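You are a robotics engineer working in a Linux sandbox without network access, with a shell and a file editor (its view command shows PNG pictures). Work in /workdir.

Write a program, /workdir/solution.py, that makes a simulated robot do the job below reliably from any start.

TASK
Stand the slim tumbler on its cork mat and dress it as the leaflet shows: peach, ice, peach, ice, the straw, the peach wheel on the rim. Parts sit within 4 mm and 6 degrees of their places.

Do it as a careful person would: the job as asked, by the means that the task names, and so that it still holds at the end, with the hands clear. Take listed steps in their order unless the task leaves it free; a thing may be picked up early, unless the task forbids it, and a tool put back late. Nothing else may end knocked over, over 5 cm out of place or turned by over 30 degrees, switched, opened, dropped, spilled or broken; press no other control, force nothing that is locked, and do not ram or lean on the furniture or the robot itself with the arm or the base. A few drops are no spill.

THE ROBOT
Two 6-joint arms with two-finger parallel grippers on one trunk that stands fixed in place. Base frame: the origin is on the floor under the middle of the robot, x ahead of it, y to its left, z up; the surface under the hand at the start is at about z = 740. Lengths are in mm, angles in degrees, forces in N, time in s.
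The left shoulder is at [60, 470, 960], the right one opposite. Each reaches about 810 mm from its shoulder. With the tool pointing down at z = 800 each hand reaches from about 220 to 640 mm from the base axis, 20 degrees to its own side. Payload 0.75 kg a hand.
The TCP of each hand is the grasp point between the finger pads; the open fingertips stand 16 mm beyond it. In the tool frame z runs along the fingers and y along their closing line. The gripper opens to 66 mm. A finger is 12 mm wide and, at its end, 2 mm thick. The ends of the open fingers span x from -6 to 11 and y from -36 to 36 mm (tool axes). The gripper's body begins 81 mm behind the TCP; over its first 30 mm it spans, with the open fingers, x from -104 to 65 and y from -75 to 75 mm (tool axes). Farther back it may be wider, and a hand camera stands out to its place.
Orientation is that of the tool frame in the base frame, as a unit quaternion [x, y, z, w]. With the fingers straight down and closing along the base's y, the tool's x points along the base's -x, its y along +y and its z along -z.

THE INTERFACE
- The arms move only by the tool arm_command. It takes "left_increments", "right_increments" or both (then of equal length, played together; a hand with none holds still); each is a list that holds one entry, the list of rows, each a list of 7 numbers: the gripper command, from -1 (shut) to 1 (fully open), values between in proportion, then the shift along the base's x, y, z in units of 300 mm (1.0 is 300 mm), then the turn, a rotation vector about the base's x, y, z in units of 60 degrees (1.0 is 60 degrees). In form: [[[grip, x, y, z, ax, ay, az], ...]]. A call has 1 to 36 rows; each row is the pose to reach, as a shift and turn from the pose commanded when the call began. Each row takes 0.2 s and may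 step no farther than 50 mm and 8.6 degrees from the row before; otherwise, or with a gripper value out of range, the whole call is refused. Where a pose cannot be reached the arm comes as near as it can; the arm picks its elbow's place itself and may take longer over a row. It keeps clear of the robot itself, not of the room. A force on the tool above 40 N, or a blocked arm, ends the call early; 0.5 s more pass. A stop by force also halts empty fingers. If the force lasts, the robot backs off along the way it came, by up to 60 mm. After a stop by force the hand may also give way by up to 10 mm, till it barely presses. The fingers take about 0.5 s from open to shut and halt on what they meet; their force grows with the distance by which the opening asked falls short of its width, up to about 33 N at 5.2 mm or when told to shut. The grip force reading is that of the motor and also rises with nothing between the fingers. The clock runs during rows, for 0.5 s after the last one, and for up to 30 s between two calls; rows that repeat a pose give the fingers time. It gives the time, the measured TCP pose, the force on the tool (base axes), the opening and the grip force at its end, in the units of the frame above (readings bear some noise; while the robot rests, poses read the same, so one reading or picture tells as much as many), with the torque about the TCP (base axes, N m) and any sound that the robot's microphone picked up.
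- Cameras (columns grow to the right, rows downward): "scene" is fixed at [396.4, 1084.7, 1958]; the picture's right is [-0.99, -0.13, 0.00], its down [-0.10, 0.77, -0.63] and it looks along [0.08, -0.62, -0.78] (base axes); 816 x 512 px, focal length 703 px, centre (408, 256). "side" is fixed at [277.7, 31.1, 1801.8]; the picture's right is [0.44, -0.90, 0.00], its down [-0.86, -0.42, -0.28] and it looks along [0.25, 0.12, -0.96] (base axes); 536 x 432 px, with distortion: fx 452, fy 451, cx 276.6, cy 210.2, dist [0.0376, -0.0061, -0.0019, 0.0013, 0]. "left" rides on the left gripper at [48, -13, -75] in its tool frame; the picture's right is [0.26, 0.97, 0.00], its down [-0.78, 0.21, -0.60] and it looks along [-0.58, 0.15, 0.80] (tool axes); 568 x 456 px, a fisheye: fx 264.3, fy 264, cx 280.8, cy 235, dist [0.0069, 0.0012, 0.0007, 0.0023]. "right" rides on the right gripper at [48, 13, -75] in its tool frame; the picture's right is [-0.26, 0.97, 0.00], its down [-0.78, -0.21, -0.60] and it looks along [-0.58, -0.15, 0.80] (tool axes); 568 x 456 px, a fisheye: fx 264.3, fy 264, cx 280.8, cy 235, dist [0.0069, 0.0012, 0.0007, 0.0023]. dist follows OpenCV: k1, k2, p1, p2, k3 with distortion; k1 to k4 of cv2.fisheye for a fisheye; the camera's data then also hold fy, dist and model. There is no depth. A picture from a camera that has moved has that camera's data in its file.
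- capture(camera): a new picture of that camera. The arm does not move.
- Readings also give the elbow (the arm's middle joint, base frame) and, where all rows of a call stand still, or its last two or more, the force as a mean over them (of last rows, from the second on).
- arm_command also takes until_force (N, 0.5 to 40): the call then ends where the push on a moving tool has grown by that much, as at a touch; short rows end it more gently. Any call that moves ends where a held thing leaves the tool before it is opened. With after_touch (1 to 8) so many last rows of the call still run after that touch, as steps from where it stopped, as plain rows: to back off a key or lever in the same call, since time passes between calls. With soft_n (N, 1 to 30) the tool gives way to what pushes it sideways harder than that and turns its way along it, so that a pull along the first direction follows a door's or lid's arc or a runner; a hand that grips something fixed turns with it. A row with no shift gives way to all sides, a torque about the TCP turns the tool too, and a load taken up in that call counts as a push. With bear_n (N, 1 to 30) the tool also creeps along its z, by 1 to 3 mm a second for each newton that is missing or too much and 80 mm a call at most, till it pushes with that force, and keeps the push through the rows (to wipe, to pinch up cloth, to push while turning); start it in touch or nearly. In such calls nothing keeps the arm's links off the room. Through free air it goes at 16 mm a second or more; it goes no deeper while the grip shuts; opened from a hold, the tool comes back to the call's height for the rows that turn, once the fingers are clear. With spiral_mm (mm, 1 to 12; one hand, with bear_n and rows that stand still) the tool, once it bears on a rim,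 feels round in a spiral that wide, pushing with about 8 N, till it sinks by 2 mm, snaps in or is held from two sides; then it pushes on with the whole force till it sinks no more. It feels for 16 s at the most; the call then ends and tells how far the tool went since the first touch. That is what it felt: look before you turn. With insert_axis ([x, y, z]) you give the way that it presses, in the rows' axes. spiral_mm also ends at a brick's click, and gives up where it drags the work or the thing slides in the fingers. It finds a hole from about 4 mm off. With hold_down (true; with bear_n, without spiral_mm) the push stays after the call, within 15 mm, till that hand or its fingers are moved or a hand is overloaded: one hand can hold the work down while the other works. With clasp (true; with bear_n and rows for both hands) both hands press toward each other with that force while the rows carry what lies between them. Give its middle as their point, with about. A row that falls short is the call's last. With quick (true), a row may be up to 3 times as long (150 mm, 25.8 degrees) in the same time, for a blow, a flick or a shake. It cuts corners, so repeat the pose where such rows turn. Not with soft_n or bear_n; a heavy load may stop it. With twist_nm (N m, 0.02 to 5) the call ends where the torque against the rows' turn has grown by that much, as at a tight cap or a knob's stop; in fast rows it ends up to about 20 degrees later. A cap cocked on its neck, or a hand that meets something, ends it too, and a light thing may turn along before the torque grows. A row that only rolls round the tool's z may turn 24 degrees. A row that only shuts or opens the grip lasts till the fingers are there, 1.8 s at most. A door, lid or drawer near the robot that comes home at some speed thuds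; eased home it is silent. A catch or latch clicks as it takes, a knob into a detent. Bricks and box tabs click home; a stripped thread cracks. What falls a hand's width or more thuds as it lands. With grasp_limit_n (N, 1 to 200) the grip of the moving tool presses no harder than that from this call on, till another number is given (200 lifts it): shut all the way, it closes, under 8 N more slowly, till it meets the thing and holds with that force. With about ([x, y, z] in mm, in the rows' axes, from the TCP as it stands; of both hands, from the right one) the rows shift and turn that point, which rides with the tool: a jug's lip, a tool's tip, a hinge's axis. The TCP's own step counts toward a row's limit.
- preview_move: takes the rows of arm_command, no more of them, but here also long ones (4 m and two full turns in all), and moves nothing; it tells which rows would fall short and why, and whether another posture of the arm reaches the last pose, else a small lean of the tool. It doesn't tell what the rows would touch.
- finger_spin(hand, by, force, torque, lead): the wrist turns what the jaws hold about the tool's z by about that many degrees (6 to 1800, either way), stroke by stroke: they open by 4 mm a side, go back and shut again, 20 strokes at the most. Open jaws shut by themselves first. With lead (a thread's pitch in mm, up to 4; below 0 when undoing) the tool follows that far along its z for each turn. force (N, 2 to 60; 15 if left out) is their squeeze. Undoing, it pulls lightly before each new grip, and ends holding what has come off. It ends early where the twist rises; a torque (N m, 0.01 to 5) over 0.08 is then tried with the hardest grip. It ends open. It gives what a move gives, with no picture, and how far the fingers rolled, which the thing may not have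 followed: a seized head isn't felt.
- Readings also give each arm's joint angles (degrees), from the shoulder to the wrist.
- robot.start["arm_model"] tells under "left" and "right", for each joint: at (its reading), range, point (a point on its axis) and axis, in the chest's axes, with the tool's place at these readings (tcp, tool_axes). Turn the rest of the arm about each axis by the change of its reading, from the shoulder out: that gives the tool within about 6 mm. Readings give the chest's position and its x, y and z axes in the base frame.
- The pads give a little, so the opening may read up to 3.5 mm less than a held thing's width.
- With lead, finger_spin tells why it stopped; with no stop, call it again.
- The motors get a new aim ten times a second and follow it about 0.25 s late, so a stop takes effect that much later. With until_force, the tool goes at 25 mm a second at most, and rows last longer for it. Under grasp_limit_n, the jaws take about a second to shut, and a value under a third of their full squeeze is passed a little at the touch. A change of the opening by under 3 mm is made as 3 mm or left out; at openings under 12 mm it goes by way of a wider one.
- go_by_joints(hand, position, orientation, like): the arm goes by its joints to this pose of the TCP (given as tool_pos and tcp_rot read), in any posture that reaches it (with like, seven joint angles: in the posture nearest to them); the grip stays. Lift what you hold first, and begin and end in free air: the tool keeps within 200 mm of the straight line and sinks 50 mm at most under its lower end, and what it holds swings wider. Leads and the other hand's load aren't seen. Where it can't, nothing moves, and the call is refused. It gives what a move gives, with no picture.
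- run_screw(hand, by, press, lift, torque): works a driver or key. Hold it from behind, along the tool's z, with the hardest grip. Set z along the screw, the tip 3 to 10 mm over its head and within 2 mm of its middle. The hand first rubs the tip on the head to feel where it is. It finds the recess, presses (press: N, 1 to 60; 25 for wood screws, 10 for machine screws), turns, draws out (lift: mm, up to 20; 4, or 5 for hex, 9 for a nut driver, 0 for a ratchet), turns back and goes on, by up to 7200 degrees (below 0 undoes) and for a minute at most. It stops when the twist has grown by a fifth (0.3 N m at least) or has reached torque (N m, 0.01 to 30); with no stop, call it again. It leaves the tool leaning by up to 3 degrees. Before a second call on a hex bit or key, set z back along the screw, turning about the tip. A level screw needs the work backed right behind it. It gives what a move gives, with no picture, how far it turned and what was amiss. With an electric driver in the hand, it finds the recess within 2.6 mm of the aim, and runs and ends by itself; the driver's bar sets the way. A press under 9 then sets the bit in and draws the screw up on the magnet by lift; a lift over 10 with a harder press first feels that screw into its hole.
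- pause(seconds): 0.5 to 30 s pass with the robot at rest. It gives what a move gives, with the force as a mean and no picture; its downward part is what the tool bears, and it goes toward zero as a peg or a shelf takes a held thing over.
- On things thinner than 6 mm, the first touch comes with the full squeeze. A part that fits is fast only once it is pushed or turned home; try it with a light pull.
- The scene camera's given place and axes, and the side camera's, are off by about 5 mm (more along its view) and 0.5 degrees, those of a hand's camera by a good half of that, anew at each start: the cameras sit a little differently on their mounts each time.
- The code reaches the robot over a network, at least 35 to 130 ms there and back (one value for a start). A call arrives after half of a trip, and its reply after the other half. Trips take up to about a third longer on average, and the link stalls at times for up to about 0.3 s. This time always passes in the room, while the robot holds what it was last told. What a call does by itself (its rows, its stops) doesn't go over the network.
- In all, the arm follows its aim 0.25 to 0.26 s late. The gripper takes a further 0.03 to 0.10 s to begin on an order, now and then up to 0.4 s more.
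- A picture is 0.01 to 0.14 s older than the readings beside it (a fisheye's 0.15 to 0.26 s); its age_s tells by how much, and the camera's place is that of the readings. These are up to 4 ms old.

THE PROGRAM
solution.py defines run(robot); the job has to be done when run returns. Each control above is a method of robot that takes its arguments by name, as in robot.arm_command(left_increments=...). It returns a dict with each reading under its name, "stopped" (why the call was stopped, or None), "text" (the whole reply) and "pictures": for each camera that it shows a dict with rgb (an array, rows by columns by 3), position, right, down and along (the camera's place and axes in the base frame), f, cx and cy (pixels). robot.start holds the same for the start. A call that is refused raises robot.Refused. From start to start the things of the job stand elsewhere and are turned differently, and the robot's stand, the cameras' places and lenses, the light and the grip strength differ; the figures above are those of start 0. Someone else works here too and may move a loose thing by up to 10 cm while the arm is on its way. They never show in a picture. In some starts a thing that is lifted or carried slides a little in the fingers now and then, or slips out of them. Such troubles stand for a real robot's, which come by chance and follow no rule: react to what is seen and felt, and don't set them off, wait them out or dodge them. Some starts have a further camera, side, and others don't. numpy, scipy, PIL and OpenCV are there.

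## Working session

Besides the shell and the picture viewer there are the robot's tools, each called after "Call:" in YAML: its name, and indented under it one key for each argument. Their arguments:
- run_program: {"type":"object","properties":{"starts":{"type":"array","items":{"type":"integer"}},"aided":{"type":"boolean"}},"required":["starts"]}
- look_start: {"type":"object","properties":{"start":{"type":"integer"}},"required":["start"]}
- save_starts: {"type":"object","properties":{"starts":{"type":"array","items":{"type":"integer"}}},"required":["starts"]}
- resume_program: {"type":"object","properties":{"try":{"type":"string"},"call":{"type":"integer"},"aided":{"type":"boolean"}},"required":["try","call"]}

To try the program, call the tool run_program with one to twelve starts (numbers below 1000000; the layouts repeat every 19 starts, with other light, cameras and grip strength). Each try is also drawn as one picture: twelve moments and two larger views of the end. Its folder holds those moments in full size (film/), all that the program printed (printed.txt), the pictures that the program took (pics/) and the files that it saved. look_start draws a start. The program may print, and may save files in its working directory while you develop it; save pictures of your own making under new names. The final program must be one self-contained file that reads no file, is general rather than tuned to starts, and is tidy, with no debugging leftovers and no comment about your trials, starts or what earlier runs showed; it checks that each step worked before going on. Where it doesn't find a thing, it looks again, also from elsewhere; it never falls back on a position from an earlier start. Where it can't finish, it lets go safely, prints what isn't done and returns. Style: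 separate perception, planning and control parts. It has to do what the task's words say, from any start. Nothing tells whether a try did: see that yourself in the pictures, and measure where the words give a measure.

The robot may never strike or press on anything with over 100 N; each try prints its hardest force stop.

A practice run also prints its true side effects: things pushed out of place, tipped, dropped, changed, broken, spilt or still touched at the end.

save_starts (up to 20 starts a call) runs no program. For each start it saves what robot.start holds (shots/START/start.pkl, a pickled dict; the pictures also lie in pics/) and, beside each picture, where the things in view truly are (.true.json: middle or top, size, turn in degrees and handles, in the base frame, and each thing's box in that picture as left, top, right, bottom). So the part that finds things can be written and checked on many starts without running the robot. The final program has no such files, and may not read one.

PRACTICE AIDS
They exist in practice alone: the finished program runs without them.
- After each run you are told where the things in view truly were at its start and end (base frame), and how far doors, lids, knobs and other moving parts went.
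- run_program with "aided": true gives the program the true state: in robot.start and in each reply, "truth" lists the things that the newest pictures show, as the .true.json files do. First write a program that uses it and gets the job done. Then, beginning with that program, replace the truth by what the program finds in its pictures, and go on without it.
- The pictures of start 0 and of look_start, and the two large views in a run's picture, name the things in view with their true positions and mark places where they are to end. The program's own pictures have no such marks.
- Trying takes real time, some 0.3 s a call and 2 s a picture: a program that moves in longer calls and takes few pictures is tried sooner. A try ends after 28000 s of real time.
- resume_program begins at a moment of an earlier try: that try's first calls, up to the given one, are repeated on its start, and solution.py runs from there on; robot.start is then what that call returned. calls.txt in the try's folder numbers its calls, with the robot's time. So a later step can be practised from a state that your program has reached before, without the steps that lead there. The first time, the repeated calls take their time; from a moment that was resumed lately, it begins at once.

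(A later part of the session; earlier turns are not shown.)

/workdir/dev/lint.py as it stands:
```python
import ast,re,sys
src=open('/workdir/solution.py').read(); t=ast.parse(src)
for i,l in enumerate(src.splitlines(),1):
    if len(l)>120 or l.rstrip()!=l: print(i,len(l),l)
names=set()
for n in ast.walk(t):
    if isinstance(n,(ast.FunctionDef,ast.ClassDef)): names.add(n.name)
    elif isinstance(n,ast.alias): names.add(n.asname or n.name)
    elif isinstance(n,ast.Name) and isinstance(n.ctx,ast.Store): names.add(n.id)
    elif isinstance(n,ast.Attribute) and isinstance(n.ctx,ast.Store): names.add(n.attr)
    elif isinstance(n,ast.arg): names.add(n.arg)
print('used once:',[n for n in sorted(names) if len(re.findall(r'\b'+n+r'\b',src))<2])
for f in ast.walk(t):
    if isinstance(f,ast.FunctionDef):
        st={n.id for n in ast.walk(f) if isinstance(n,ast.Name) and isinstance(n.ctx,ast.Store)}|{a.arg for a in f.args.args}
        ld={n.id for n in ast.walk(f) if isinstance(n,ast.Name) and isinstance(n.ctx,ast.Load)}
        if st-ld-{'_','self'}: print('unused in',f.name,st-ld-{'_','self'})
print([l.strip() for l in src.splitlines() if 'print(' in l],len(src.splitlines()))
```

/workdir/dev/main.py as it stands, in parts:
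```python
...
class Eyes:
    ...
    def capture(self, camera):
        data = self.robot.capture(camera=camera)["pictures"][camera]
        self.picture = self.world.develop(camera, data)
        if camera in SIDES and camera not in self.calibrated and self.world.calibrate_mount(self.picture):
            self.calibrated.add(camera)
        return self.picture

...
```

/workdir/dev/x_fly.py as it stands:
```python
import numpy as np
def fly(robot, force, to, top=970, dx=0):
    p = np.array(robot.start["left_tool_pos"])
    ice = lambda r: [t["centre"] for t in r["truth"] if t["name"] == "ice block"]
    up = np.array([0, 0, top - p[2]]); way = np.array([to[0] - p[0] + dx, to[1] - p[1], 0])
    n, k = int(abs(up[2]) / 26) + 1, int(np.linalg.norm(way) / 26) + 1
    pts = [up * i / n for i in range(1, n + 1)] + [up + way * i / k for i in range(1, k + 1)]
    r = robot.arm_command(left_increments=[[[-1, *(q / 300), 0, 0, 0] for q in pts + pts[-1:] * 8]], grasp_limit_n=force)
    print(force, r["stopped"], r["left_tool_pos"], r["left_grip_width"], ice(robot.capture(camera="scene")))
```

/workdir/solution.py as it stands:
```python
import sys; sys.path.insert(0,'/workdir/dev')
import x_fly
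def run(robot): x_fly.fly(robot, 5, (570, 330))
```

```bash
cd /workdir && cat >> dev/x_fly.py <<'E'
def still(robot, force, n=8):
    ice = lambda r: [(t["centre"], t["yaw"], t["tilt"]) for t in r["truth"] if t["name"] == "ice block" and t["centre"][2] > 775 and abs(t["centre"][1]-240) > 30]
    out = []
    for i in range(n):
        r = robot.arm_command(left_increments=[[[-1, 0, 0, 0, 0, 0, 0]] * 3], grasp_limit_n=force)
        out.append((r["t"], r["left_grip_width"], r["left_finger_force"], ice(robot.capture(camera="left"))))
    print(*out, sep="\n")
E
sed -i 's/x_fly.fly(.*/x_fly.still(robot, 12)/' solution.py
```

```text
(no output)
```

Call:
resume_program:
  try: "101_start94"
  call: 142
  aided: true

```text
start 94: the program ran to its end; ended at 186 s after 16 calls; force stops 0; side effects: pg ice1 is still touched; picture: runs/107_start94/film.png
truly, at the start (base frame, mm): rimmed cork mat middle [580.0, 237.0, 745.0], turned -85.0 degrees; slim sugared tumbler middle [715.0, 357.0, 820.0], turned -101.0 degrees; peach piece middle [406.0, 132.0, 764.0], turned -76.0 degrees; ice block middle [571.0, 638.0, 760.0], turned -93.0 degrees; peach piece middle [458.0, 89.0, 764.0], turned -96.0 degrees; ice block middle [560.0, 580.0, 760.0], turned -107.0 degrees; peach wheel middle [435.0, 28.0, 786.0], turned -88.0 degrees; striped straw middle [494.0, -111.0, 841.0], turned -79.0 degrees; garnish board middle [434.0, 78.0, 761.0], turned -88.0 degrees; wooden straw stand middle [491.0, -110.0, 765.0], turned -79.0 degrees
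truly, at the end (base frame, mm): rimmed cork mat middle [581.0, 237.0, 745.0], turned -85.0 degrees; slim sugared tumbler middle [580.0, 238.0, 825.0], turned -115.0 degrees; peach piece middle [406.0, 132.0, 764.0], turned -76.0 degrees; ice block middle [571.0, 638.0, 760.0], turned -93.0 degrees; ice block middle [563.0, 582.0, 808.0], turned -104.0 degrees; peach wheel middle [435.0, 28.0, 786.0], turned -88.0 degrees; striped straw middle [494.0, -111.0, 841.0], turned -79.0 degrees; steel ice pan middle [568.0, 610.0, 746.0], turned -101.0 degrees; peach cube middle [349.0, -549.0, 753.0], turned -105.0 degrees; cocktail cherry middle [396.0, -561.0, 753.0], turned -78.0 degrees; wooden straw stand middle [491.0, -110.0, 765.0], turned -79.0 degrees; square fruit dish middle [366.0, -579.0, 746.0], turned -105.0 degrees; peach cube middle [383.0, -609.0, 753.0], turned -87.0 degrees
(175.9, 30.4, 10.1, [([562.0, 582.0, 804.0], -104.0, 5)])
(177.2, 30.4, 9.9, [([562.0, 582.0, 805.0], -104.0, 5)])
(178.6, 30.4, 9.6, [([562.0, 582.0, 806.0], -104.0, 5)])
(180.0, 30.4, 9.7, [([563.0, 582.0, 806.0], -104.0, 5)])
(181.4, 30.4, 10.1, [([563.0, 582.0, 807.0], -104.0, 5)])
(182.7, 30.4, 10.7, [([563.0, 582.0, 807.0], -104.0, 5)])
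(184.1, 30.4, 10.7, [([563.0, 582.0, 807.0], -104.0, 5)])
(185.5, 30.4, 10.4, [([563.0, 582.0, 808.0], -104.0, 5)])
```

```bash
cd /workdir && cat runs/107_start94/printed.txt
```

```text
(175.9, 30.4, 10.1, [([562.0, 582.0, 804.0], -104.0, 5)])
(177.2, 30.4, 9.9, [([562.0, 582.0, 805.0], -104.0, 5)])
(178.6, 30.4, 9.6, [([562.0, 582.0, 806.0], -104.0, 5)])
(180.0, 30.4, 9.7, [([563.0, 582.0, 806.0], -104.0, 5)])
(181.4, 30.4, 10.1, [([563.0, 582.0, 807.0], -104.0, 5)])
(182.7, 30.4, 10.7, [([563.0, 582.0, 807.0], -104.0, 5)])
(184.1, 30.4, 10.7, [([563.0, 582.0, 807.0], -104.0, 5)])
(185.5, 30.4, 10.4, [([563.0, 582.0, 808.0], -104.0, 5)])
```

```bash
cd /workdir && cp dev/final_101.py solution.py && wc -l solution.py && python dev/lint.py; grep -n "PIECE_GRIPS" -A8 src/p6_job.py | head -60; cat dev/x_fly.py
```

```text
2065 solution.py
used once: ['__post_init__']
['print("Not done: the straw does not stand upright.")', 'print("Not done: the glass is not in the middle of its mat.")', 'print(f"Trying again, as {trouble}.")', 'print("Not done:", ", ".join(title for title, _ in steps[index:]))'] 2065
235:    PIECE_GRIPS = {PEACH: Grip(40, PEACH_SIDE, 11, force=3), ICE: Grip(48, ICE_SIDE, 18, force=12)}
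236-    GLASS_GRIP = Grip(FULL_WIDTH, 2 * GLASS_RADIUS, 44, force=32)
237-    STRAW_GRIP = Grip(40, 2 * STRAW_RADIUS, 12)
238-    WHEEL_GRIP = Grip(30, WHEEL_THICKNESS, 13)
239-
240-    def __init__(self, robot):
241-        super().__init__(robot)
242-        self.glass, self.mat, self.straw, self.wheel = (self.things[n] for n in ("glass", "mat", "straw", "wheel"))
243-        self.filled, self.obstacles, self.leeway = 0.0, [], 7.0
--
344:        plan, grip, T, rim = arm.plan, self.PIECE_GRIPS[piece.kind], self.where(piece), self.place(self.glass)
345-        pads, faces, options = T[:3, 3] + grip.raised * UP, bearing(T[:3, 0]) + np.arange(0, 360, 90), []
346-        for lean in range(0, 55, 6):
347-            cost = abs(lean - 18) / 3
348-            if for_drop:
349-                cost += max(plan.strain(hand_at(rim + height * UP, plan.outward(rim), lean)) for height in (0, 50))
350-            options += [(cost + askew ** 2 / 24 + abs(bank), hand_at(pads, face + askew, lean, bank))
351-                        for face in faces for askew in (0, -12, 12, -24, 24) for bank in (0, -9, 9)]
352-        return options
--
355:        options, opening = self.grasps(self.left, piece, for_drop), self.PIECE_GRIPS[piece.kind].opening
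356-        return self.left.plan.cheapest(options, opening, [piece, *ignore])[0] < np.inf
357-
358-    def take_piece(self, arm, piece, for_drop):
359:        grip = self.PIECE_GRIPS[piece.kind]
360-        self.take(arm, piece, lambda: arm.plan.choose(self.grasps(arm, piece, for_drop), grip.opening, [piece]), grip)
361-        arm.rise(45)
362-
363-    def pass_over(self, piece):
364-        """Has the right hand bring a piece as near to the left arm as it can, to another place with each try."""
365-        arm = self.right
366-        if piece.holder is None:
367-            self.take_piece(arm, piece, for_drop=False)
--
393:        arm, glass, grip = self.left, self.glass, self.PIECE_GRIPS[piece.kind]
394-
395-        def over_glass(height):
396-            """The piece's middle is this high over the rim, or higher, so that the fingertips stay outside."""
397-            rim = self.place(glass)
398-            T = holding(piece.pose, pose(rim + height * UP), arm.plan.outward(rim))
399-            fingers = placed(T, np.vstack([finger_part(grip.opening, sign, 0) for sign in (-1, 1)]))
400-            return shifted(T, max(rim[2] - fingers[:, 2].min(), 0) * UP)
401-
--
425:        arm, opening = self.left, self.PIECE_GRIPS[piece.kind].width + 9
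426-        for _ in range(4):
427-            arm.open(opening)
428-            print("released", piece.name, opening, arm.width)  # dbg
429-            if arm.width > opening - 2:
430-                break
431-            arm.open(arm.width - 5)
432-            arm.rise(5, 3.0)
433-        self.world.lose(piece)
import numpy as np
def fly(robot, force, to, top=970, dx=0):
    p = np.array(robot.start["left_tool_pos"])
    ice = lambda r: [t["centre"] for t in r["truth"] if t["name"] == "ice block"]
    up = np.array([0, 0, top - p[2]]); way = np.array([to[0] - p[0] + dx, to[1] - p[1], 0])
    n, k = int(abs(up[2]) / 26) + 1, int(np.linalg.norm(way) / 26) + 1
    pts = [up * i / n for i in range(1, n + 1)] + [up + way * i / k for i in range(1, k + 1)]
    r = robot.arm_command(left_increments=[[[-1, *(q / 300), 0, 0, 0] for q in pts + pts[-1:] * 8]], grasp_limit_n=force)
    print(force, r["stopped"], r["left_tool_pos"], r["left_grip_width"], ice(robot.capture(camera="scene")))
def still(robot, force, n=8):
    ice = lambda r: [(t["centre"], t["yaw"], t["tilt"]) for t in r["truth"] if t["name"] == "ice block" and t["centre"][2] > 775 and abs(t["centre"][1]-240) > 30]
    out = []
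    for i in range(n):
        r = robot.arm_command(left_increments=[[[-1, 0, 0, 0, 0, 0, 0]] * 3], grasp_limit_n=force)
        out.append((r["t"], r["left_grip_width"], r["left_finger_force"], ice(robot.capture(camera="left"))))
    print(*out, sep="\n")
```

```bash
cd /workdir && ls; sed -n 1,60p src/p1_geometry.py; grep -n "_SIDE\|GLASS_\|BORE" src/p2_perception.py | head -20; ls runs 2>/dev/null | tail -5
```

```text
dev
pics
runs
shots
solution.py
src
start0
tmp
"""Dresses the peach drink glass: tumbler on its mat, peach, ice, peach, ice, straw, wheel.

Perception fits the outlines of the things to the pictures. One Kalman filter holds their
poses together with the errors of the cameras and of the arms' readings. Planning picks
hand poses that are in reach and clear of the things. Control drives the soft arms to
such poses. The job runs the steps, checks each one and repeats what went wrong.

Lengths are in mm and angles in degrees. A pose is a 4x4 matrix. A twist is a small shift
and a small turn about the pose's own origin.
"""
import itertools
from collections import defaultdict
from contextlib import suppress
from dataclasses import dataclass, replace
from functools import lru_cache, partial

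import cv2
import numpy as np
from scipy.ndimage import map_coordinates
from scipy.spatial.transform import Rotation


class Trouble(Exception):
    """A step did not work out."""


# ======================================================================================
# Geometry
# ======================================================================================

TABLE = 740.0
UP = np.array([0.0, 0.0, 1.0])
SIDES = ("left", "right")


def unit(v):
    v = np.asarray(v, float)
    return v / np.maximum(np.linalg.norm(v, axis=-1, keepdims=True), 1e-12)


def length(v):
    return float(np.linalg.norm(v))


def wrapped(angle, period=360.0):
    return (angle + period / 2) % period - period / 2


def bearing(v):
    return float(np.degrees(np.arctan2(v[1], v[0])))


def direction(heading):
    return np.array([np.cos(np.radians(heading)), np.sin(np.radians(heading)), 0.0])


def angle_between(a, b):
    return float(np.degrees(np.arccos(np.clip(unit(a) @ unit(b), -1, 1))))


5:GLASS_RADIUS, GLASS_BORE, GLASS_HEIGHT, GLASS_DEPTH = 29.0, 26.0, 160.0, 146.0
11:PEACH_SIDE, ICE_SIDE = 27.5, 33.0
35:             "salmon", 27, GLASS_HEIGHT, 0, 29, True, faint=0.17,
36:             bulk=np.vstack([ring(GLASS_RADIUS, z, 24) for z in np.linspace(-GLASS_HEIGHT, 0, 9)]))
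37:FOOT = Kind(np.vstack([ring(GLASS_RADIUS, z - GLASS_HEIGHT) for z in (0, 35)]), "cool", 35)  # the glass's, on the mat
43:PEACH = Kind(rounded_cube(PEACH_SIDE, 2.2), "yellow", 70, 14.4, 90, 17, True)
44:ICE = Kind(rounded_cube(ICE_SIDE, 6), "rough", 60, 17.5, 90, 19, True, lumps=0.5)
508:        return (np.hypot(local[:, 0], local[:, 1]) < GLASS_BORE) & (local[:, 2] < vessel.kind.bulk[:, 2].max())
618:        core = picture.region(placed(self.where(glass), np.vstack([ring(25, 22 - GLASS_HEIGHT), ring(25, 0)])), 0)
104_start94
104_start99
105_start94
106_start94
107_start94
```

```bash
cd /workdir && cat src/p6_job.py
```

```text
# ======================================================================================
# The job: finding, taking and carrying
# ======================================================================================

@dataclass
class Grip:
    """How a thing is taken."""
    opening: float          # of the fingers on their way in
    width: float            # of the thing between them
    depth: float            # how far the thing stands out over the pads
    force: float = None     # to shut the fingers with; none for a pinch

    @property
    def raised(self):
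        """How far the pads lie over the middle of a cube."""
        return self.width / 2 - self.depth


class Worker:
    """The skills that the steps share."""
    HOMES = {PEACH: "board", WHEEL: "board", ICE: "pan", STRAW: "stand"}
    CLOSE_VIEWS = [(140, 25, 0), (110, 30, 30), (110, 30, -30)]     # height, lean, swing
    LOOKOUTS = {"left": [(540, 310), (450, 90), (560, 520), (620, 130), (400, 300), (400, 520), (580, 700),
                         (400, 720), (720, 480), (680, 290), (320, 160)],
                "right": [(520, -110), (420, -200), (420, 0), (660, -130)]}
    PARKING = {"left": (400, 480), "right": (400, -340)}

    def __init__(self, robot):
        self.robot = robot
        self.world = World(robot.start)
        self.eyes = Eyes(robot, self.world)
        self.arms = {side: Arm(robot, self.world, side) for side in SIDES}
        self.left, self.right = self.arms["left"], self.arms["right"]
        self.things, self.where, self.place = self.world.things, self.world.where, self.world.place
        self.fixed_cameras = [camera for camera in self.world.cameras if camera not in SIDES]
        self.done, self.doubts, self.attempt = set(), {}, 0

    def park(self, arm):
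        point = np.array([*self.PARKING[arm.side], 1010.0])
        goal = hand_at(point, arm.plan.outward(point), 15)
        if length(twist_between(arm.tool, goal)) > 30:
            arm.travel(goal)

    def survey(self):
        """Takes stock with the fixed cameras and from over the middle of the table."""
        large = [self.things[name] for name in ("glass", "mat", "board", "pan", "stand")]
        for camera in self.fixed_cameras:
            self.eyes.look(camera, self.world.develop(camera, self.robot.start["pictures"][camera]))
            for thing in large:
                if thing.pose is None:
                    self.eyes.spot(thing)
        self.park(self.right)
        self.view(self.left, np.array([*self.LOOKOUTS["left"][0], TABLE]), 290)

    def view(self, arm, point, height, lean=15.0, swing=0.0):
        """Looks at a place with a hand's camera, and drops from the world what is plainly not there.

        The right hand sees the left side of the table too poorly to judge it.
        """
        load = self.world.load(arm.side)
        if load is None:
            arm.opening = FULL_WIDTH
        elif load.kind is STRAW:
            height = max(height, GLASS_HEIGHT + STRAW_LENGTH + 10)
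        arm.travel(arm.plan.view(point * [1, 1, 0] + TABLE * UP, height, lean, swing))
        for thing, seen in self.eyes.look(arm.side).items():
            judged = arm is self.left or length((self.place(thing) - point)[:2]) < 130
            if seen is False and judged and thing.holder is None and thing.fit.visible > 0.8 and thing not in self.done:
                print("gone", thing.name, round(thing.fit.support, 2))  # dbg
                self.world.lose(thing)

    def find(self, thing):
        """Searches from one viewpoint after another till the thing's place is known."""
        if thing.pose is None and not any(self.search(thing)):
            raise Trouble(f"the {thing.name} is not to be found")

    def search(self, thing):
        arm = self.right if thing.kind in (STAND, STRAW) else self.left
        small, last = thing.kind in self.HOMES, None if thing.last_pose is None else thing.last_pose[:3, 3]
        if small:
            home = self.things[self.HOMES[thing.kind]]
            for height, lean, swing in self.CLOSE_VIEWS:
                self.find(home)
                self.view(arm, self.place(home), height + 110 * (thing.kind is STRAW), lean, swing)
                if home.pose is not None:
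                    self.spot_contents(home)
                yield thing.pose is not None
        elif last is not None:
            yield self.eyes.spot(thing, around(last, 130))
        if last is not None:
            self.view(arm, last, 200 if small else 290)
            yield self.eyes.spot(thing, around(last, 160))
        for point in self.LOOKOUTS[arm.side]:
            for camera in () if small else self.fixed_cameras:
                self.eyes.look(camera)
                yield self.eyes.spot(thing)
            yield self.look_out(arm, point, thing, 200 if small and arm is self.left else 290)
        if thing.kind in (PEACH, ICE):
            yield self.search_right_side(thing)

    def look_out(self, arm, point, thing, height):
        """Looks for a thing round a point, from another side with each try."""
        point = np.array([*point, TABLE])
        self.view(arm, point, height, swing=(0, 0, 30, -30)[self.attempt % 4])
        return self.eyes.spot(thing, around(point, 200) if thing.kind in self.HOMES else WORK_AREA)

    def search_right_side(self, piece):
        """Looks with the right hand, from over the straw's top, for a piece that has slid across the table."""
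        self.park(self.left)
        found = any(self.look_out(self.right, point, piece, 235) for point in self.LOOKOUTS["right"])
        self.park(self.right)
        return found

    def spot_contents(self, home):
        """Bright light pales the fruit. A pale find will do for the last one on the board, or if all else fails."""
        pale = home.kind is BOARD and (self.things["peach 2"] in self.done or self.attempt > 2)
        least = Eyes.LIKELY if pale else Eyes.SURE
        for name in ("wheel", "peach 1", "peach 2", "ice 1", "ice 2", "straw"):
            thing, point = self.things[name], self.place(home)
            if self.HOMES[thing.kind] == home.name and thing.pose is None and thing not in self.done:
                if thing.kind is STRAW:
                    self.eyes.spot_at(thing, pose(point + (STRAW.height - STAND.height) * UP), [3, 3, 0.3, 2, 2, 0])
                else:
                    self.eyes.spot(thing, around(point, 1.4 * home.kind.radius), self.world.ground(point), least)

    def miss(self, thing):
        if thing.holder is None:
            self.world.lose(thing)
        raise Trouble(f"the {thing.name} is not where it was")

    def verify(self, thing, seen):
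        """Fails if a thing was missing in a picture, unless it has been found at this place since such a doubt."""
        if seen[thing] is False and length(self.place(thing) - self.doubts.get(thing, 0)) > 8:
            self.doubts[thing] = self.place(thing)
            self.miss(thing)

    def confirm(self, arm, thing):
        self.verify(thing, self.eyes.look(arm.side))

    def take(self, arm, thing, choose, grip):
        """Comes in to the hand's pose that choose gives, and shuts the fingers.

        The hand comes down from above, but to the straw along the fingers, which keeps it in sight.
        """
        def backed(distance):
            T = self.where(thing) @ grasp
            return shifted(T, distance * (-T[:3, 2] if thing.kind is STRAW else UP))

        grasp = inverse(self.where(thing)) @ choose()
        arm.opening = FULL_WIDTH
        arm.travel(arm.plan.within_reach(backed(grip.depth + 70)))
        self.world.loosen(thing.span, [1.5, 1.5, 0, 0, 0, 0])
        self.confirm(arm, thing)
        if not grip.force:
            arm.prime()
        arm.opening = grip.opening
        grasp = inverse(self.where(thing)) @ choose()
        for distance in (grip.depth + 35, grip.depth + 12, 0):
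            arm.slide(backed(distance), 14.0)
            if distance < grip.depth + 20:
                arm.settle(backed(distance))
            self.confirm(arm, thing)
        arm.settle(backed(0), across=1.0, down=1.5, angle=1.0)
        held = inverse(arm.tool) @ self.where(thing)
        if grip.force:
            arm.shut(grip.force)
        else:
            arm.pinch(grip.width)
        print("took", thing.name, "off", (held @ grasp)[:3, 3], "width", arm.width)  # dbg
        if not (-5 < arm.width - grip.width < 3 and arm.bears(0.4)):
            arm.open(grip.opening)
            arm.slide(backed(grip.depth + 12), 14.0)
            self.miss(thing)
        self.world.put(thing, centred(held, thing.kind), [0.8, 0.5, 0.8, 0.7, 1.0, 1.0], arm.side)
        arm.held_width = arm.width
        if thing.kind is STRAW:
            self.eyes.stripes = None
            self.check_load(arm)

    def check_load(self, arm, target=None):
        """Measures how the load lies in the fingers now, and where the thing is that it goes to."""
        thing = self.world.load(arm.side)
        lever = thing.pose[:3, 3] - PAD
        self.world.loosen(thing.span, [0.05 if thing.kind is STRAW else 0.4, 0.1, 0.6, 0.2, 0.7, 0.2], lever)
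        seen = self.eyes.look(arm.side)
        if (arm.width < 0.6 * arm.held_width
                or thing.kind in (WHEEL, STRAW) and not (self.eyes.shows_load(thing) and arm.bears(0.25))):
            self.world.lose(thing)
            raise Trouble(f"the {thing.name} has slipped out of the fingers")
        if seen[thing] is False and thing.kind is not ICE and self.eyes.spot_slid(thing):
            seen = self.eyes.look(arm.side)
        self.verify(target, seen)

    def set_down(self, arm, near):
        """Lowers the load onto a free place of the table near a point, and lets go."""
        thing = self.world.load(arm.side)
        height = TABLE + 1 - thing.kind.bulk[:, 2].min()
        points = np.array(list(itertools.product(range(400, 640, 40), range(-200, 640, 40), [height])))
        options = [(length((point - near)[:2]) / 20 + abs(swing) / 10,
                    holding(thing.pose, pose(point), arm.plan.outward(point) + swing))
                   for point in points for swing in (0, -30, 30)]
        goal = arm.plan.choose(options, FULL_WIDTH)
        arm.travel(shifted(goal, 20 * UP), level=thing.kind is GLASS, step=14.0)
        arm.reach(goal, 6.0)
        arm.open()
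        self.world.put(thing, shifted(goal @ thing.pose, -UP), [3, 3, 1, 0.15, 0.15, 5])
        arm.rise(75, 14.0)

    def recover(self):
        """Finds out what the hands still hold."""
        for arm in self.arms.values():
            with suppress(Trouble):
                if self.world.load(arm.side) is not None:
                    self.check_load(arm)
            if self.world.load(arm.side) is None and arm.opening < 15:
                arm.open(arm.width + 10)

    def withdraw(self):
        """Empties the hands and takes them clear."""
        for arm in self.arms.values():
            with suppress(Trouble):
                if self.world.load(arm.side) is not None:
                    self.set_down(arm, arm.tool[:3, 3])
                arm.open()
                self.park(arm)


# ======================================================================================
# The job: its steps
# ======================================================================================

class Job(Worker):
    TRIES = 8
    PIECES = ("peach 1", "ice 1", "peach 2", "ice 2")
    PIECE_GRIPS = {PEACH: Grip(40, PEACH_SIDE, 11, force=3), ICE: Grip(48, ICE_SIDE, 18, force=12)}
    GLASS_GRIP = Grip(FULL_WIDTH, 2 * GLASS_RADIUS, 44, force=32)
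    STRAW_GRIP = Grip(40, 2 * STRAW_RADIUS, 12)
    WHEEL_GRIP = Grip(30, WHEEL_THICKNESS, 13)

    def __init__(self, robot):
        super().__init__(robot)
        self.glass, self.mat, self.straw, self.wheel = (self.things[n] for n in ("glass", "mat", "straw", "wheel"))
        self.filled, self.obstacles, self.leeway = 0.0, [], 7.0

    def seat(self):
        return self.place(self.mat) + (GLASS_HEIGHT - MAT_RECESS) * UP

    def take_glass(self):
        """Grips the glass deeply, in case it slides. A straw that may stand in it leaves less room for that."""
        arm, glass, seat = self.left, self.glass, self.seat
        grip = self.GLASS_GRIP if self.straw.last_pose is None else replace(self.GLASS_GRIP, depth=28)

        def choose():
            point, heading = self.place(glass) - grip.depth * UP, arm.plan.outward(seat())
            options = [(abs(lean - 20) / 3 + abs(swing) / 10 + arm.plan.strain(hand_at(seat(), heading, lean)),
                        hand_at(point, arm.plan.outward(point) + swing, lean))
                       for lean in range(10, 50, 5) for swing in (-30, -15, 0, 15, 30)]
            return arm.plan.choose(options, FULL_WIDTH, [glass])

        self.find(glass)
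        self.take(arm, glass, choose, grip)
        arm.rise(26, 10.0)

    def stand_glass(self):
        arm, glass, mat, seat = self.left, self.glass, self.mat, self.seat

        def over_seat(height):
            heading = arm.plan.outward(seat())      # the held glass hangs with its foot a little toward the robot
            return holding(glass.pose, pose(seat() + height * UP + 1.5 * direction(heading)), heading)

        self.find(mat)
        if glass.holder is None:
            self.take_glass()
        self.check_load(arm)
        riders = [thing for thing in (self.straw, self.wheel) if self.left_at_glass(thing)]
        for thing in riders:
            self.world.loosen(thing.span, [4, 4, 1, 1, 1, 3])
        away = (self.place(glass) - seat()) * [1, 1, 0]
        short_of_mat = shifted(over_seat(22), 88 * unit(away))
        if length(away) > 100 and arm.plan.clearance(short_of_mat, arm.width, riders) > 10:
            arm.travel(short_of_mat, level=True, step=14.0, gap=10.0, ignore=riders)
            self.check_load(arm)        # a glass that has slid down would push the mat away
        arm.travel(over_seat(22), level=True, step=14.0, gap=10.0, ignore=riders)
        for height in (14, 9, 9):
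            self.check_load(arm, mat)
            self.world.measure_foot(self.eyes.picture)
            arm.reach(over_seat(height), 8.0)
        arm.reach(over_seat(3.5), 3.0)
        arm.slide(over_seat(-1.5), 3.0)
        foot = placed(self.where(glass), -GLASS_HEIGHT * UP)
        arm.open()
        self.world.put(glass, pose([*foot[:2], seat()[2]]), [2, 2, 1, 0.15, 0.15, 0])
        self.world.loosen(mat.span, [1.5, 1.5, 0, 0, 0, 0])
        for height in (16, 60):
            arm.rise(height, 14.0)
            self.confirm(arm, glass)
            self.world.measure_foot(self.eyes.picture)
        if self.filled and not riders:
            self.look_into_glass()
            self.eyes.note_inside()
        print("glass offset", self.place(glass) - seat())  # dbg
        if self.glass_offset() > 1.8 + 0.3 * self.attempt:
            raise Trouble("the glass is not in the middle of its mat")

    def find_glass(self):
        """Finds the glass, and stands it back in the middle of its mat if it has moved."""
< truncated lines 307-405 >
...   self.find(glass)
        if glass.holder is None and piece.pose is None and self.left_at_glass(piece) and self.has_landed(piece):
            return
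        self.find_glass()
        if piece.holder is None:
            self.find(piece)
            if not self.can_take(piece, for_drop=True):
                self.bring_near(piece)
            self.take_piece(arm, piece, for_drop=True)
        self.check_load(arm)
        arm.travel(over_glass(52))
        for height in (26, 26, 11, 0):
            self.check_load(arm, glass)
            arm.reach(over_glass(height))
        self.release_piece(piece)
        if not self.has_landed(piece):
            raise Trouble(f"the {piece.name} has not landed in the glass")

    def release_piece(self, piece):
        """Lets a piece fall into the glass. Fingers that spread against its wall would lift it, so they go up first."""
        arm, opening = self.left, self.PIECE_GRIPS[piece.kind].width + 9
        for _ in range(4):
            arm.open(opening)
            print("released", piece.name, opening, arm.width)  # dbg
            if arm.width > opening - 2:
                break
            arm.open(arm.width - 5)
            arm.rise(5, 3.0)
        self.world.lose(piece)
        arm.rise(35, 12.0)

    def find_straw(self):
        stand = self.things["stand"]
        self.park(self.left)
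        self.find(stand)
        self.view(self.right, self.place(stand), 220, 30, 30)   # a single view tells too little of this arm's errors
        self.find(self.straw)

    def fetch_straw(self):
        arm, straw = self.right, self.straw

        def choose():
            T = self.where(straw)
            heading = arm.plan.outward(T[:3, 3]) - bearing(T[:3, 0])
            options = [(abs(swing - 30) / 10 + abs(lean - 70) / 5, T @ hand_at(0 * UP, heading + swing, lean))
                       for swing in range(-45, 61, 15) for lean in (60, 70)]
            return arm.plan.choose(options, 40, [straw], rise=110)

        self.find_straw()
        self.take(arm, straw, choose, self.STRAW_GRIP)
        for _ in range(3):
            arm.slide(shifted(arm.tool, 24 * self.where(straw)[:3, 2]), 8.0)
            self.check_load(arm)

    def hand_over(self):
        giver, taker, straw = self.right, self.left, self.straw
        meeting = pose((420, 0, 930), turn(25 * direction(190)))
        giver.travel(holding(straw.pose, meeting, 90))
        self.check_load(giver)
        self.world.loosen(straw.span, [6, 6, 6, 1, 1, 1])      # the two arms may disagree

        def choose():
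            T = self.where(straw)
            facing = heading_of(inverse(T) @ giver.tool) + 180
            return T @ hand_at((STRAW_LENGTH / 2 - self.STRAW_GRIP.depth) * UP, facing, 29)

        self.take(taker, straw, choose, self.STRAW_GRIP)
        giver.open(30)
        giver.slide(giver.tool @ pose((0, 0, -50)), 14.0)
        giver.opening = FULL_WIDTH
        self.park(giver)

    def straw_depth(self):
        """How deep the straw's tip is in the glass; zero if it is outside."""
        tip = placed(self.where(self.straw), [STRAW_TIP])
        return (self.place(self.glass)[2] - tip[0, 2]) * self.world.inside("glass", tip)[0]

    def sink_straw(self, side):
        """Slides the straw down along the wall till it stops."""
        arm, straw, glass = self.left, self.straw, self.glass
        out = direction(side)

        def upright(depth):
            centre = self.place(glass) + 18 * out + (STRAW_LENGTH / 2 - depth) * UP
            return holding(straw.pose, pose(centre), arm.plan.outward(centre))

        self.check_load(arm)
        arm.travel(upright(-25))
        for depth in (-8, -8, 8):
            self.check_load(arm, glass)
            arm.reach(upright(depth), 7.0)
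        entry = shifted(upright(0), 2.5 * out - self.place(glass))
        room = placed(entry, PAD)[2] - 14
        start, slid = straw.pose, 0.0
        for depth in [*np.arange(9, min(GLASS_DEPTH + 4, room), 11.5), min(GLASS_DEPTH + 4, room)]:
            goal = shifted(entry, self.place(glass) - depth * UP)
            goal = swung(goal, placed(goal, PAD), (1.8 + depth / 60) * np.cross(out, UP))
            arm.slide(goal, 6.0, rest=1)
            arm.settle(goal, across=1.5, down=5.0, angle=1.0, tries=2)
            self.check_load(arm)
            before, slid = slid, placed(inverse(start), PAD)[2] - placed(inverse(straw.pose), PAD)[2]
            print("  straw", depth, round(self.straw_depth(), 1), "slid", round(slid, 1), round(straw.fit.support, 2))  # dbg
            if slid - before > 3 or slid > 7:
                break
        if self.straw_depth() < GLASS_DEPTH - 20:
            self.obstacles.append((ring(4, 0) + GLASS_BORE * out, 0.0))
            arm.rise(depth + 20, 10.0)
            raise Trouble("a piece is in the straw's way")

    def stand_straw(self, side):
        """Stands the held straw upright at the wall on this side, and lets go.

        It can swivel between the pads. So they close along the wall, and lean its tip against it
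        to straighten it, before they take it in to its place.
        """
        arm, straw, glass = self.left, self.straw, self.glass
        out = direction(side)

        def upright(heading, play, height):
            tip = self.place(glass) + (GLASS_BORE - STRAW_RADIUS - play) * out + (height - GLASS_DEPTH) * UP
            goal = holding(centred(straw.pose, STRAW), pose(tip - STRAW_TIP), heading)
            pads, swivel = placed(goal, PAD), goal[:3, 1]
            goal = swung(goal, pads, 1.5 * np.sign(np.cross(out, UP) @ swivel) * swivel)
            return shifted(goal, max(self.place(glass)[2] + 10 - pads[2], 0) * UP)

        options = [(max(abs(wrapped(heading - side, 180)) - 25, 0) / 5 + abs(swing) / 30,
                    upright(heading, 2, 3), heading)
                   for swing in range(-60, 61, 10) for heading in [heading_of(arm.tool) + swing]]
        lifted, heading = arm.plan.choose(options, 14, [glass], rise=35)
        print("stand", round(side), round(wrapped(heading - side, 180)), round(wrapped(heading - heading_of(arm.tool))))  # dbg
        arm.slide(lifted, 6.0)
        self.check_load(arm, glass)
        goal = upright(heading, 0.5, 4)
        for shift in (0, -2 * out, -2 * out - 6 * UP):
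            arm.slide(shifted(goal, shift), 3.0)
            arm.settle(shifted(goal, shift), across=0.5, down=1.5, angle=0.5, tries=4)
        self.check_load(arm)
        self.release_straw()

    def release_straw(self):
        arm, straw = self.left, self.straw
        arm.open(14)
        self.world.lose(straw)
        arm.rise(35, 8.0)
        arm.open()

    def straw_in_glass(self):
        """Looks for the straw in the glass from over the far side. A second look from aside shows all its lean."""
        straw = self.straw
        self.world.lose(straw)
        far = bearing(self.place(self.glass) - straw.last_pose[:3, 3])
        self.look_into_glass(20 * direction(far))
        if self.eyes.spot_straw_in_glass(straw):
            self.look_into_glass(20 * direction(far + 100))
            print("lean", round(angle_between(straw.pose[:3, 2], UP), 1), round(straw.fit.support, 2))  # dbg
        return straw.pose is not None

    def straw_lean(self):
        if not self.straw_in_glass():
            raise Trouble("the straw does not show in the glass")
        return angle_between(self.straw.pose[:3, 2], UP)

    def right_straw(self):
        """Stands the straw up again till it stays so. The tip is moved in turns toward where it fell."""
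        arm, straw = self.left, self.straw

        def choose():
            T = self.where(straw)
            heading, top = arm.plan.outward(T[:3, 3]) - bearing(T[:3, 0]), STRAW_LENGTH / 2 - self.STRAW_GRIP.depth
            options = [(abs(swing) / 10, T @ hand_at(top * UP, heading + swing, 29)) for swing in (0, -20, 20)]
            return arm.plan.choose(options, 40, [straw], rise=30)

        for allowed, height in zip((2.2, 2.2, 2.2, 2.5, 3.5, 4.5, 4.5, 4.5), itertools.cycle((30, 60, 0, 90))):
            if self.straw_lean() < allowed:
                arm.wait(20)
                if self.straw_lean() < allowed:
                    return
            side = bearing(placed(straw.pose, STRAW_TIP + height * UP) - self.place(self.glass))
            with suppress(Trouble):
                self.take(arm, straw, choose, self.STRAW_GRIP)
                self.stand_straw(side)
            if arm.opening < 15:
                self.release_straw()

    def add_straw(self):
        straw = self.straw
        self.find_glass()
        if not (self.left_at_glass(straw) and self.straw_in_glass()):
            if straw.holder is None:
                self.fetch_straw()
            if straw.holder == "right":
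                self.hand_over()
            side = straw_gap(self.obstacles, self.left.plan.outward(self.place(self.glass)))
            if self.straw_depth() < GLASS_DEPTH - 20:
                self.sink_straw(side)
            self.stand_straw(side)
        self.right_straw()
        self.done.add(straw)

    def wheel_is_seated(self):
        T = self.where(self.wheel)
        offset = T[:3, 3] - self.place(self.glass)
        error = length([length(offset[:2]) - RIM_RADIUS, offset[2] - WHEEL_RADIUS + WHEEL_SLIT])
        askew = angle_between(np.cross(offset, UP), T[:3, 1])
        if error < 20: print("wheel seat", round(length(offset[:2]), 1), round(offset[2], 1), round(wrapped(bearing(T[:3, 0]) - bearing(offset), 180), 1), round(min(askew, 180 - askew), 1))  # dbg
        return error < 3.5 and min(askew, 180 - askew) < 5.5

    def offside(self, point):
        """How far round the rim a point is from the side opposite the straw."""
        middle = self.place(self.glass)
        return abs(wrapped(bearing(point - middle) - bearing(middle - self.place(self.straw))))

    def wheel_is_placed(self):
        """Finds the wheel, and tells whether it sits on the rim as nearly opposite the straw as was in reach."""
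        wheel = self.wheel
        if self.straw.pose is None:
            self.straw_lean()
        if wheel.pose is None and self.left_at_glass(wheel):
            self.look_into_glass()
            self.eyes.spot_at(wheel, wheel.last_pose, [4, 4, 4, 3, 3, 6])
        self.find(wheel)
        print("offside", round(self.offside(self.place(wheel)), 1), self.leeway)  # dbg
        return wheel.holder is None and self.wheel_is_seated() and self.offside(self.place(wheel)) < self.leeway

    def add_wheel(self):
        arm, wheel, glass = self.left, self.wheel, self.glass

        def on_rim(side, height):
            return self.place(glass) + RIM_RADIUS * direction(side) + (WHEEL_RADIUS - WHEEL_SLIT + height) * UP

        def places(held):
            opposite = bearing(self.place(glass) - self.place(self.straw))
            return [(1.5 * abs(side - opposite), holding(held, pose(on_rim(side, 0)), side + flip), side, side + flip)
                    for side, flip in itertools.product(opposite + np.arange(-45, 46, 3), (0, 180))]

        def choose():
            T, options = self.where(wheel), []
            for lean in range(0, 50, 5):
                cost, _ = arm.plan.cheapest(places(inverse(hand_at(12 * UP, 0, lean))), 22, [glass, wheel], rise=45)
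                options += [(abs(lean - 22) / 3 + min(cost, 99), T @ hand_at(12 * UP, flip, lean)) for flip in (0, 180)]
            return arm.plan.choose(options, 30, [wheel], rise=40)

        def over_rim(height):
            return holding(wheel.pose, pose(on_rim(side, height)), heading)

        self.find_glass()
        if self.wheel_is_placed():
            return
        if wheel.holder is None:
            self.take(arm, wheel, choose, self.WHEEL_GRIP)
            arm.rise(40, 8.0)
        self.check_load(arm)
        _, side, heading = arm.plan.choose(places(wheel.pose), 22, [glass], rise=45)
        self.leeway = self.offside(on_rim(side, 0)) + 7
        print("wheel side", round(wrapped(side - arm.plan.outward(self.place(glass)))), round(self.leeway - 7), "lean", round(angle_between(-over_rim(0)[:3, 2], UP)))  # dbg
        arm.travel(over_rim(45))
        for height in (28, 25, 24):
            self.check_load(arm, glass)
            arm.reach(over_rim(height), 5.0)
        for height in (15, 8, 3):
            arm.reach(over_rim(height), 3.0)
            self.world.loosen_along(wheel, 3 * UP)
            self.check_load(arm)
            print("  wheel", height, round(self.place(wheel)[2] - on_rim(side, 0)[2], 1), wheel.pose[:3, 3], round(wheel.fit.visible, 2), round(wheel.fit.support, 2))  # dbg
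            if self.place(wheel)[2] > on_rim(side, min(height + 6, WHEEL_SLIT - 2))[2]:
                arm.rise(25, 8.0)
                raise Trouble("the wheel's slit has not taken the rim")
        arm.reach(over_rim(0), 3.0)
        seated = self.where(wheel)
        arm.open(arm.width + 10)
        self.world.put(wheel, seated, [1.5, 1.5, 1.5, 0.7, 0.7, 2])
        arm.rise(35, 8.0)
        arm.open()
        self.confirm(arm, wheel)
        self.look_into_glass()
        self.confirm(arm, wheel)
        if not self.wheel_is_seated():
            raise Trouble("the wheel does not sit right on the rim")

    def inspect(self):
        """Puts right what has come out of place since its step was done, and tells what stays so."""
        for _ in range(3):
            self.find_glass()
            if self.wheel.holder is None and self.straw_lean() > 4.5:
                self.right_straw()
            if self.wheel_is_placed():
                break
            self.add_wheel()
        if angle_between(self.where(self.straw)[:3, 2], UP) > 6:
            print("Not done: the straw does not stand upright.")
        print("glass offset", self.place(self.glass) - self.seat())  # dbg
        if self.glass_offset() > 4:
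            print("Not done: the glass is not in the middle of its mat.")

    def complete(self, step):
        self.doubts.clear()
        for self.attempt in range(self.TRIES):
            try:
                step()
                return True
            except Trouble as trouble:
                print(f"Trying again, as {trouble}.")
                self.recover()
        return False

    def steps(self):
        pieces = [(name, partial(self.add_piece, self.things[name])) for name in self.PIECES]
        return [("the survey", self.survey), ("the glass on its mat", self.stand_glass), *pieces,
                ("the straw", self.add_straw), ("the wheel", self.add_wheel), ("the last look", self.inspect)]

    def run(self):
        steps = self.steps()
        for index, (title, step) in enumerate(steps):
            if not self.complete(step):
                print("Not done:", ", ".join(title for title, _ in steps[index:]))
                break
        self.withdraw()
        self.eyes.look("scene")  # dbg


def run(robot):
    Job(robot).run()
```

```bash
cd /workdir && sed -n 305,408p src/p6_job.py
```

```text
    def find_glass(self):
        """Finds the glass, and stands it back in the middle of its mat if it has moved."""
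        self.find(self.glass)
        allowed = 4.5 if self.left_at_glass(self.straw) else 3.2 + 0.15 * self.attempt
        if not any(map(self.world.load, SIDES)) and self.glass_offset() > allowed:
            self.view(self.left, self.place(self.mat), 290)
            if self.glass_offset() > allowed:
                self.stand_glass()
        elif self.glass.holder is not None:
            self.stand_glass()

    def glass_offset(self):
        self.find(self.mat)
        return length((self.place(self.glass) - self.seat())[:2])

    def left_at_glass(self, thing):
        """Whether the thing was let go of, or last seen, at the glass."""
        T = thing.last_pose if thing.pose is None else thing.pose
        return thing.holder is None and T is not None and length(T[:2, 3] - self.place(self.glass)[:2]) < 70

    def look_into_glass(self, aside=0.0):
        if self.world.load("left") is None:
            self.left.opening = FULL_WIDTH
        self.left.travel(self.left.plan.view_down(self.place(self.glass) + 120 * UP + aside))
        self.confirm(self.left, self.glass)

    def has_landed(self, piece):
        """Looks for the piece in the glass, and notes how it lies. Its fall may have shifted the glass."""
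        self.world.loosen(self.glass.span, [1, 1, 0, 0, 0, 0])
        self.look_into_glass()
        T = self.eyes.spot_in_glass(piece, GLASS_DEPTH - self.filled - 15)
        if T is not None:
            self.filled += 30.5
            self.obstacles.append((placed(T, piece.kind.shape), 1.5 if piece.kind is ICE else 0.0))
            self.done.add(piece)
        return T is not None

    def grasps(self, arm, piece, for_drop):
        """The ways to take a piece, with their costs. For the drop, the hand's lean has to suit the glass too."""
        plan, grip, T, rim = arm.plan, self.PIECE_GRIPS[piece.kind], self.where(piece), self.place(self.glass)
        pads, faces, options = T[:3, 3] + grip.raised * UP, bearing(T[:3, 0]) + np.arange(0, 360, 90), []
        for lean in range(0, 55, 6):
            cost = abs(lean - 18) / 3
            if for_drop:
                cost += max(plan.strain(hand_at(rim + height * UP, plan.outward(rim), lean)) for height in (0, 50))
            options += [(cost + askew ** 2 / 24 + abs(bank), hand_at(pads, face + askew, lean, bank))
                        for face in faces for askew in (0, -12, 12, -24, 24) for bank in (0, -9, 9)]
        return options

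    def can_take(self, piece, for_drop, ignore=()):
        options, opening = self.grasps(self.left, piece, for_drop), self.PIECE_GRIPS[piece.kind].opening
        return self.left.plan.cheapest(options, opening, [piece, *ignore])[0] < np.inf

    def take_piece(self, arm, piece, for_drop):
        grip = self.PIECE_GRIPS[piece.kind]
        self.take(arm, piece, lambda: arm.plan.choose(self.grasps(arm, piece, for_drop), grip.opening, [piece]), grip)
        arm.rise(45)

    def pass_over(self, piece):
        """Has the right hand bring a piece as near to the left arm as it can, to another place with each try."""
        arm = self.right
        if piece.holder is None:
            self.take_piece(arm, piece, for_drop=False)
        self.check_load(arm)
        self.set_down(arm, self.left.plan.kinematics.shoulder + 150 * self.attempt * direction(0))

    def bring_near(self, piece):
        """Moves a piece from an awkward place into the open. If it lies behind the glass, that is set aside for it."""
        arm = self.left

        def in_the_open(swing):
            return arm.plan.kinematics.shoulder + 440 * direction(arm.plan.outward(self.seat()) + swing)

        if self.place(piece)[1] < 50:
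            self.find_straw()
            if not self.can_take(piece, for_drop=False):
                self.pass_over(piece)
            self.park(self.right)
        if not self.can_take(piece, for_drop=False) and self.can_take(piece, for_drop=False, ignore=[self.glass]):
            self.take_glass()
            self.check_load(arm)
            self.set_down(arm, in_the_open(40))
        self.take_piece(arm, piece, for_drop=False)
        self.check_load(arm)
        self.set_down(arm, in_the_open(18))
        self.find_glass()

    def add_piece(self, piece):
        arm, glass, grip = self.left, self.glass, self.PIECE_GRIPS[piece.kind]

        def over_glass(height):
            """The piece's middle is this high over the rim, or higher, so that the fingertips stay outside."""
            rim = self.place(glass)
            T = holding(piece.pose, pose(rim + height * UP), arm.plan.outward(rim))
            fingers = placed(T, np.vstack([finger_part(grip.opening, sign, 0) for sign in (-1, 1)]))
            return shifted(T, max(rim[2] - fingers[:, 2].min(), 0) * UP)

        if piece.holder == "right":
            self.pass_over(piece)
        self.park(self.right)
        self.find(glass)
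        if glass.holder is None and piece.pose is None and self.left_at_glass(piece) and self.has_landed(piece):
            return
        self.find_glass()
```

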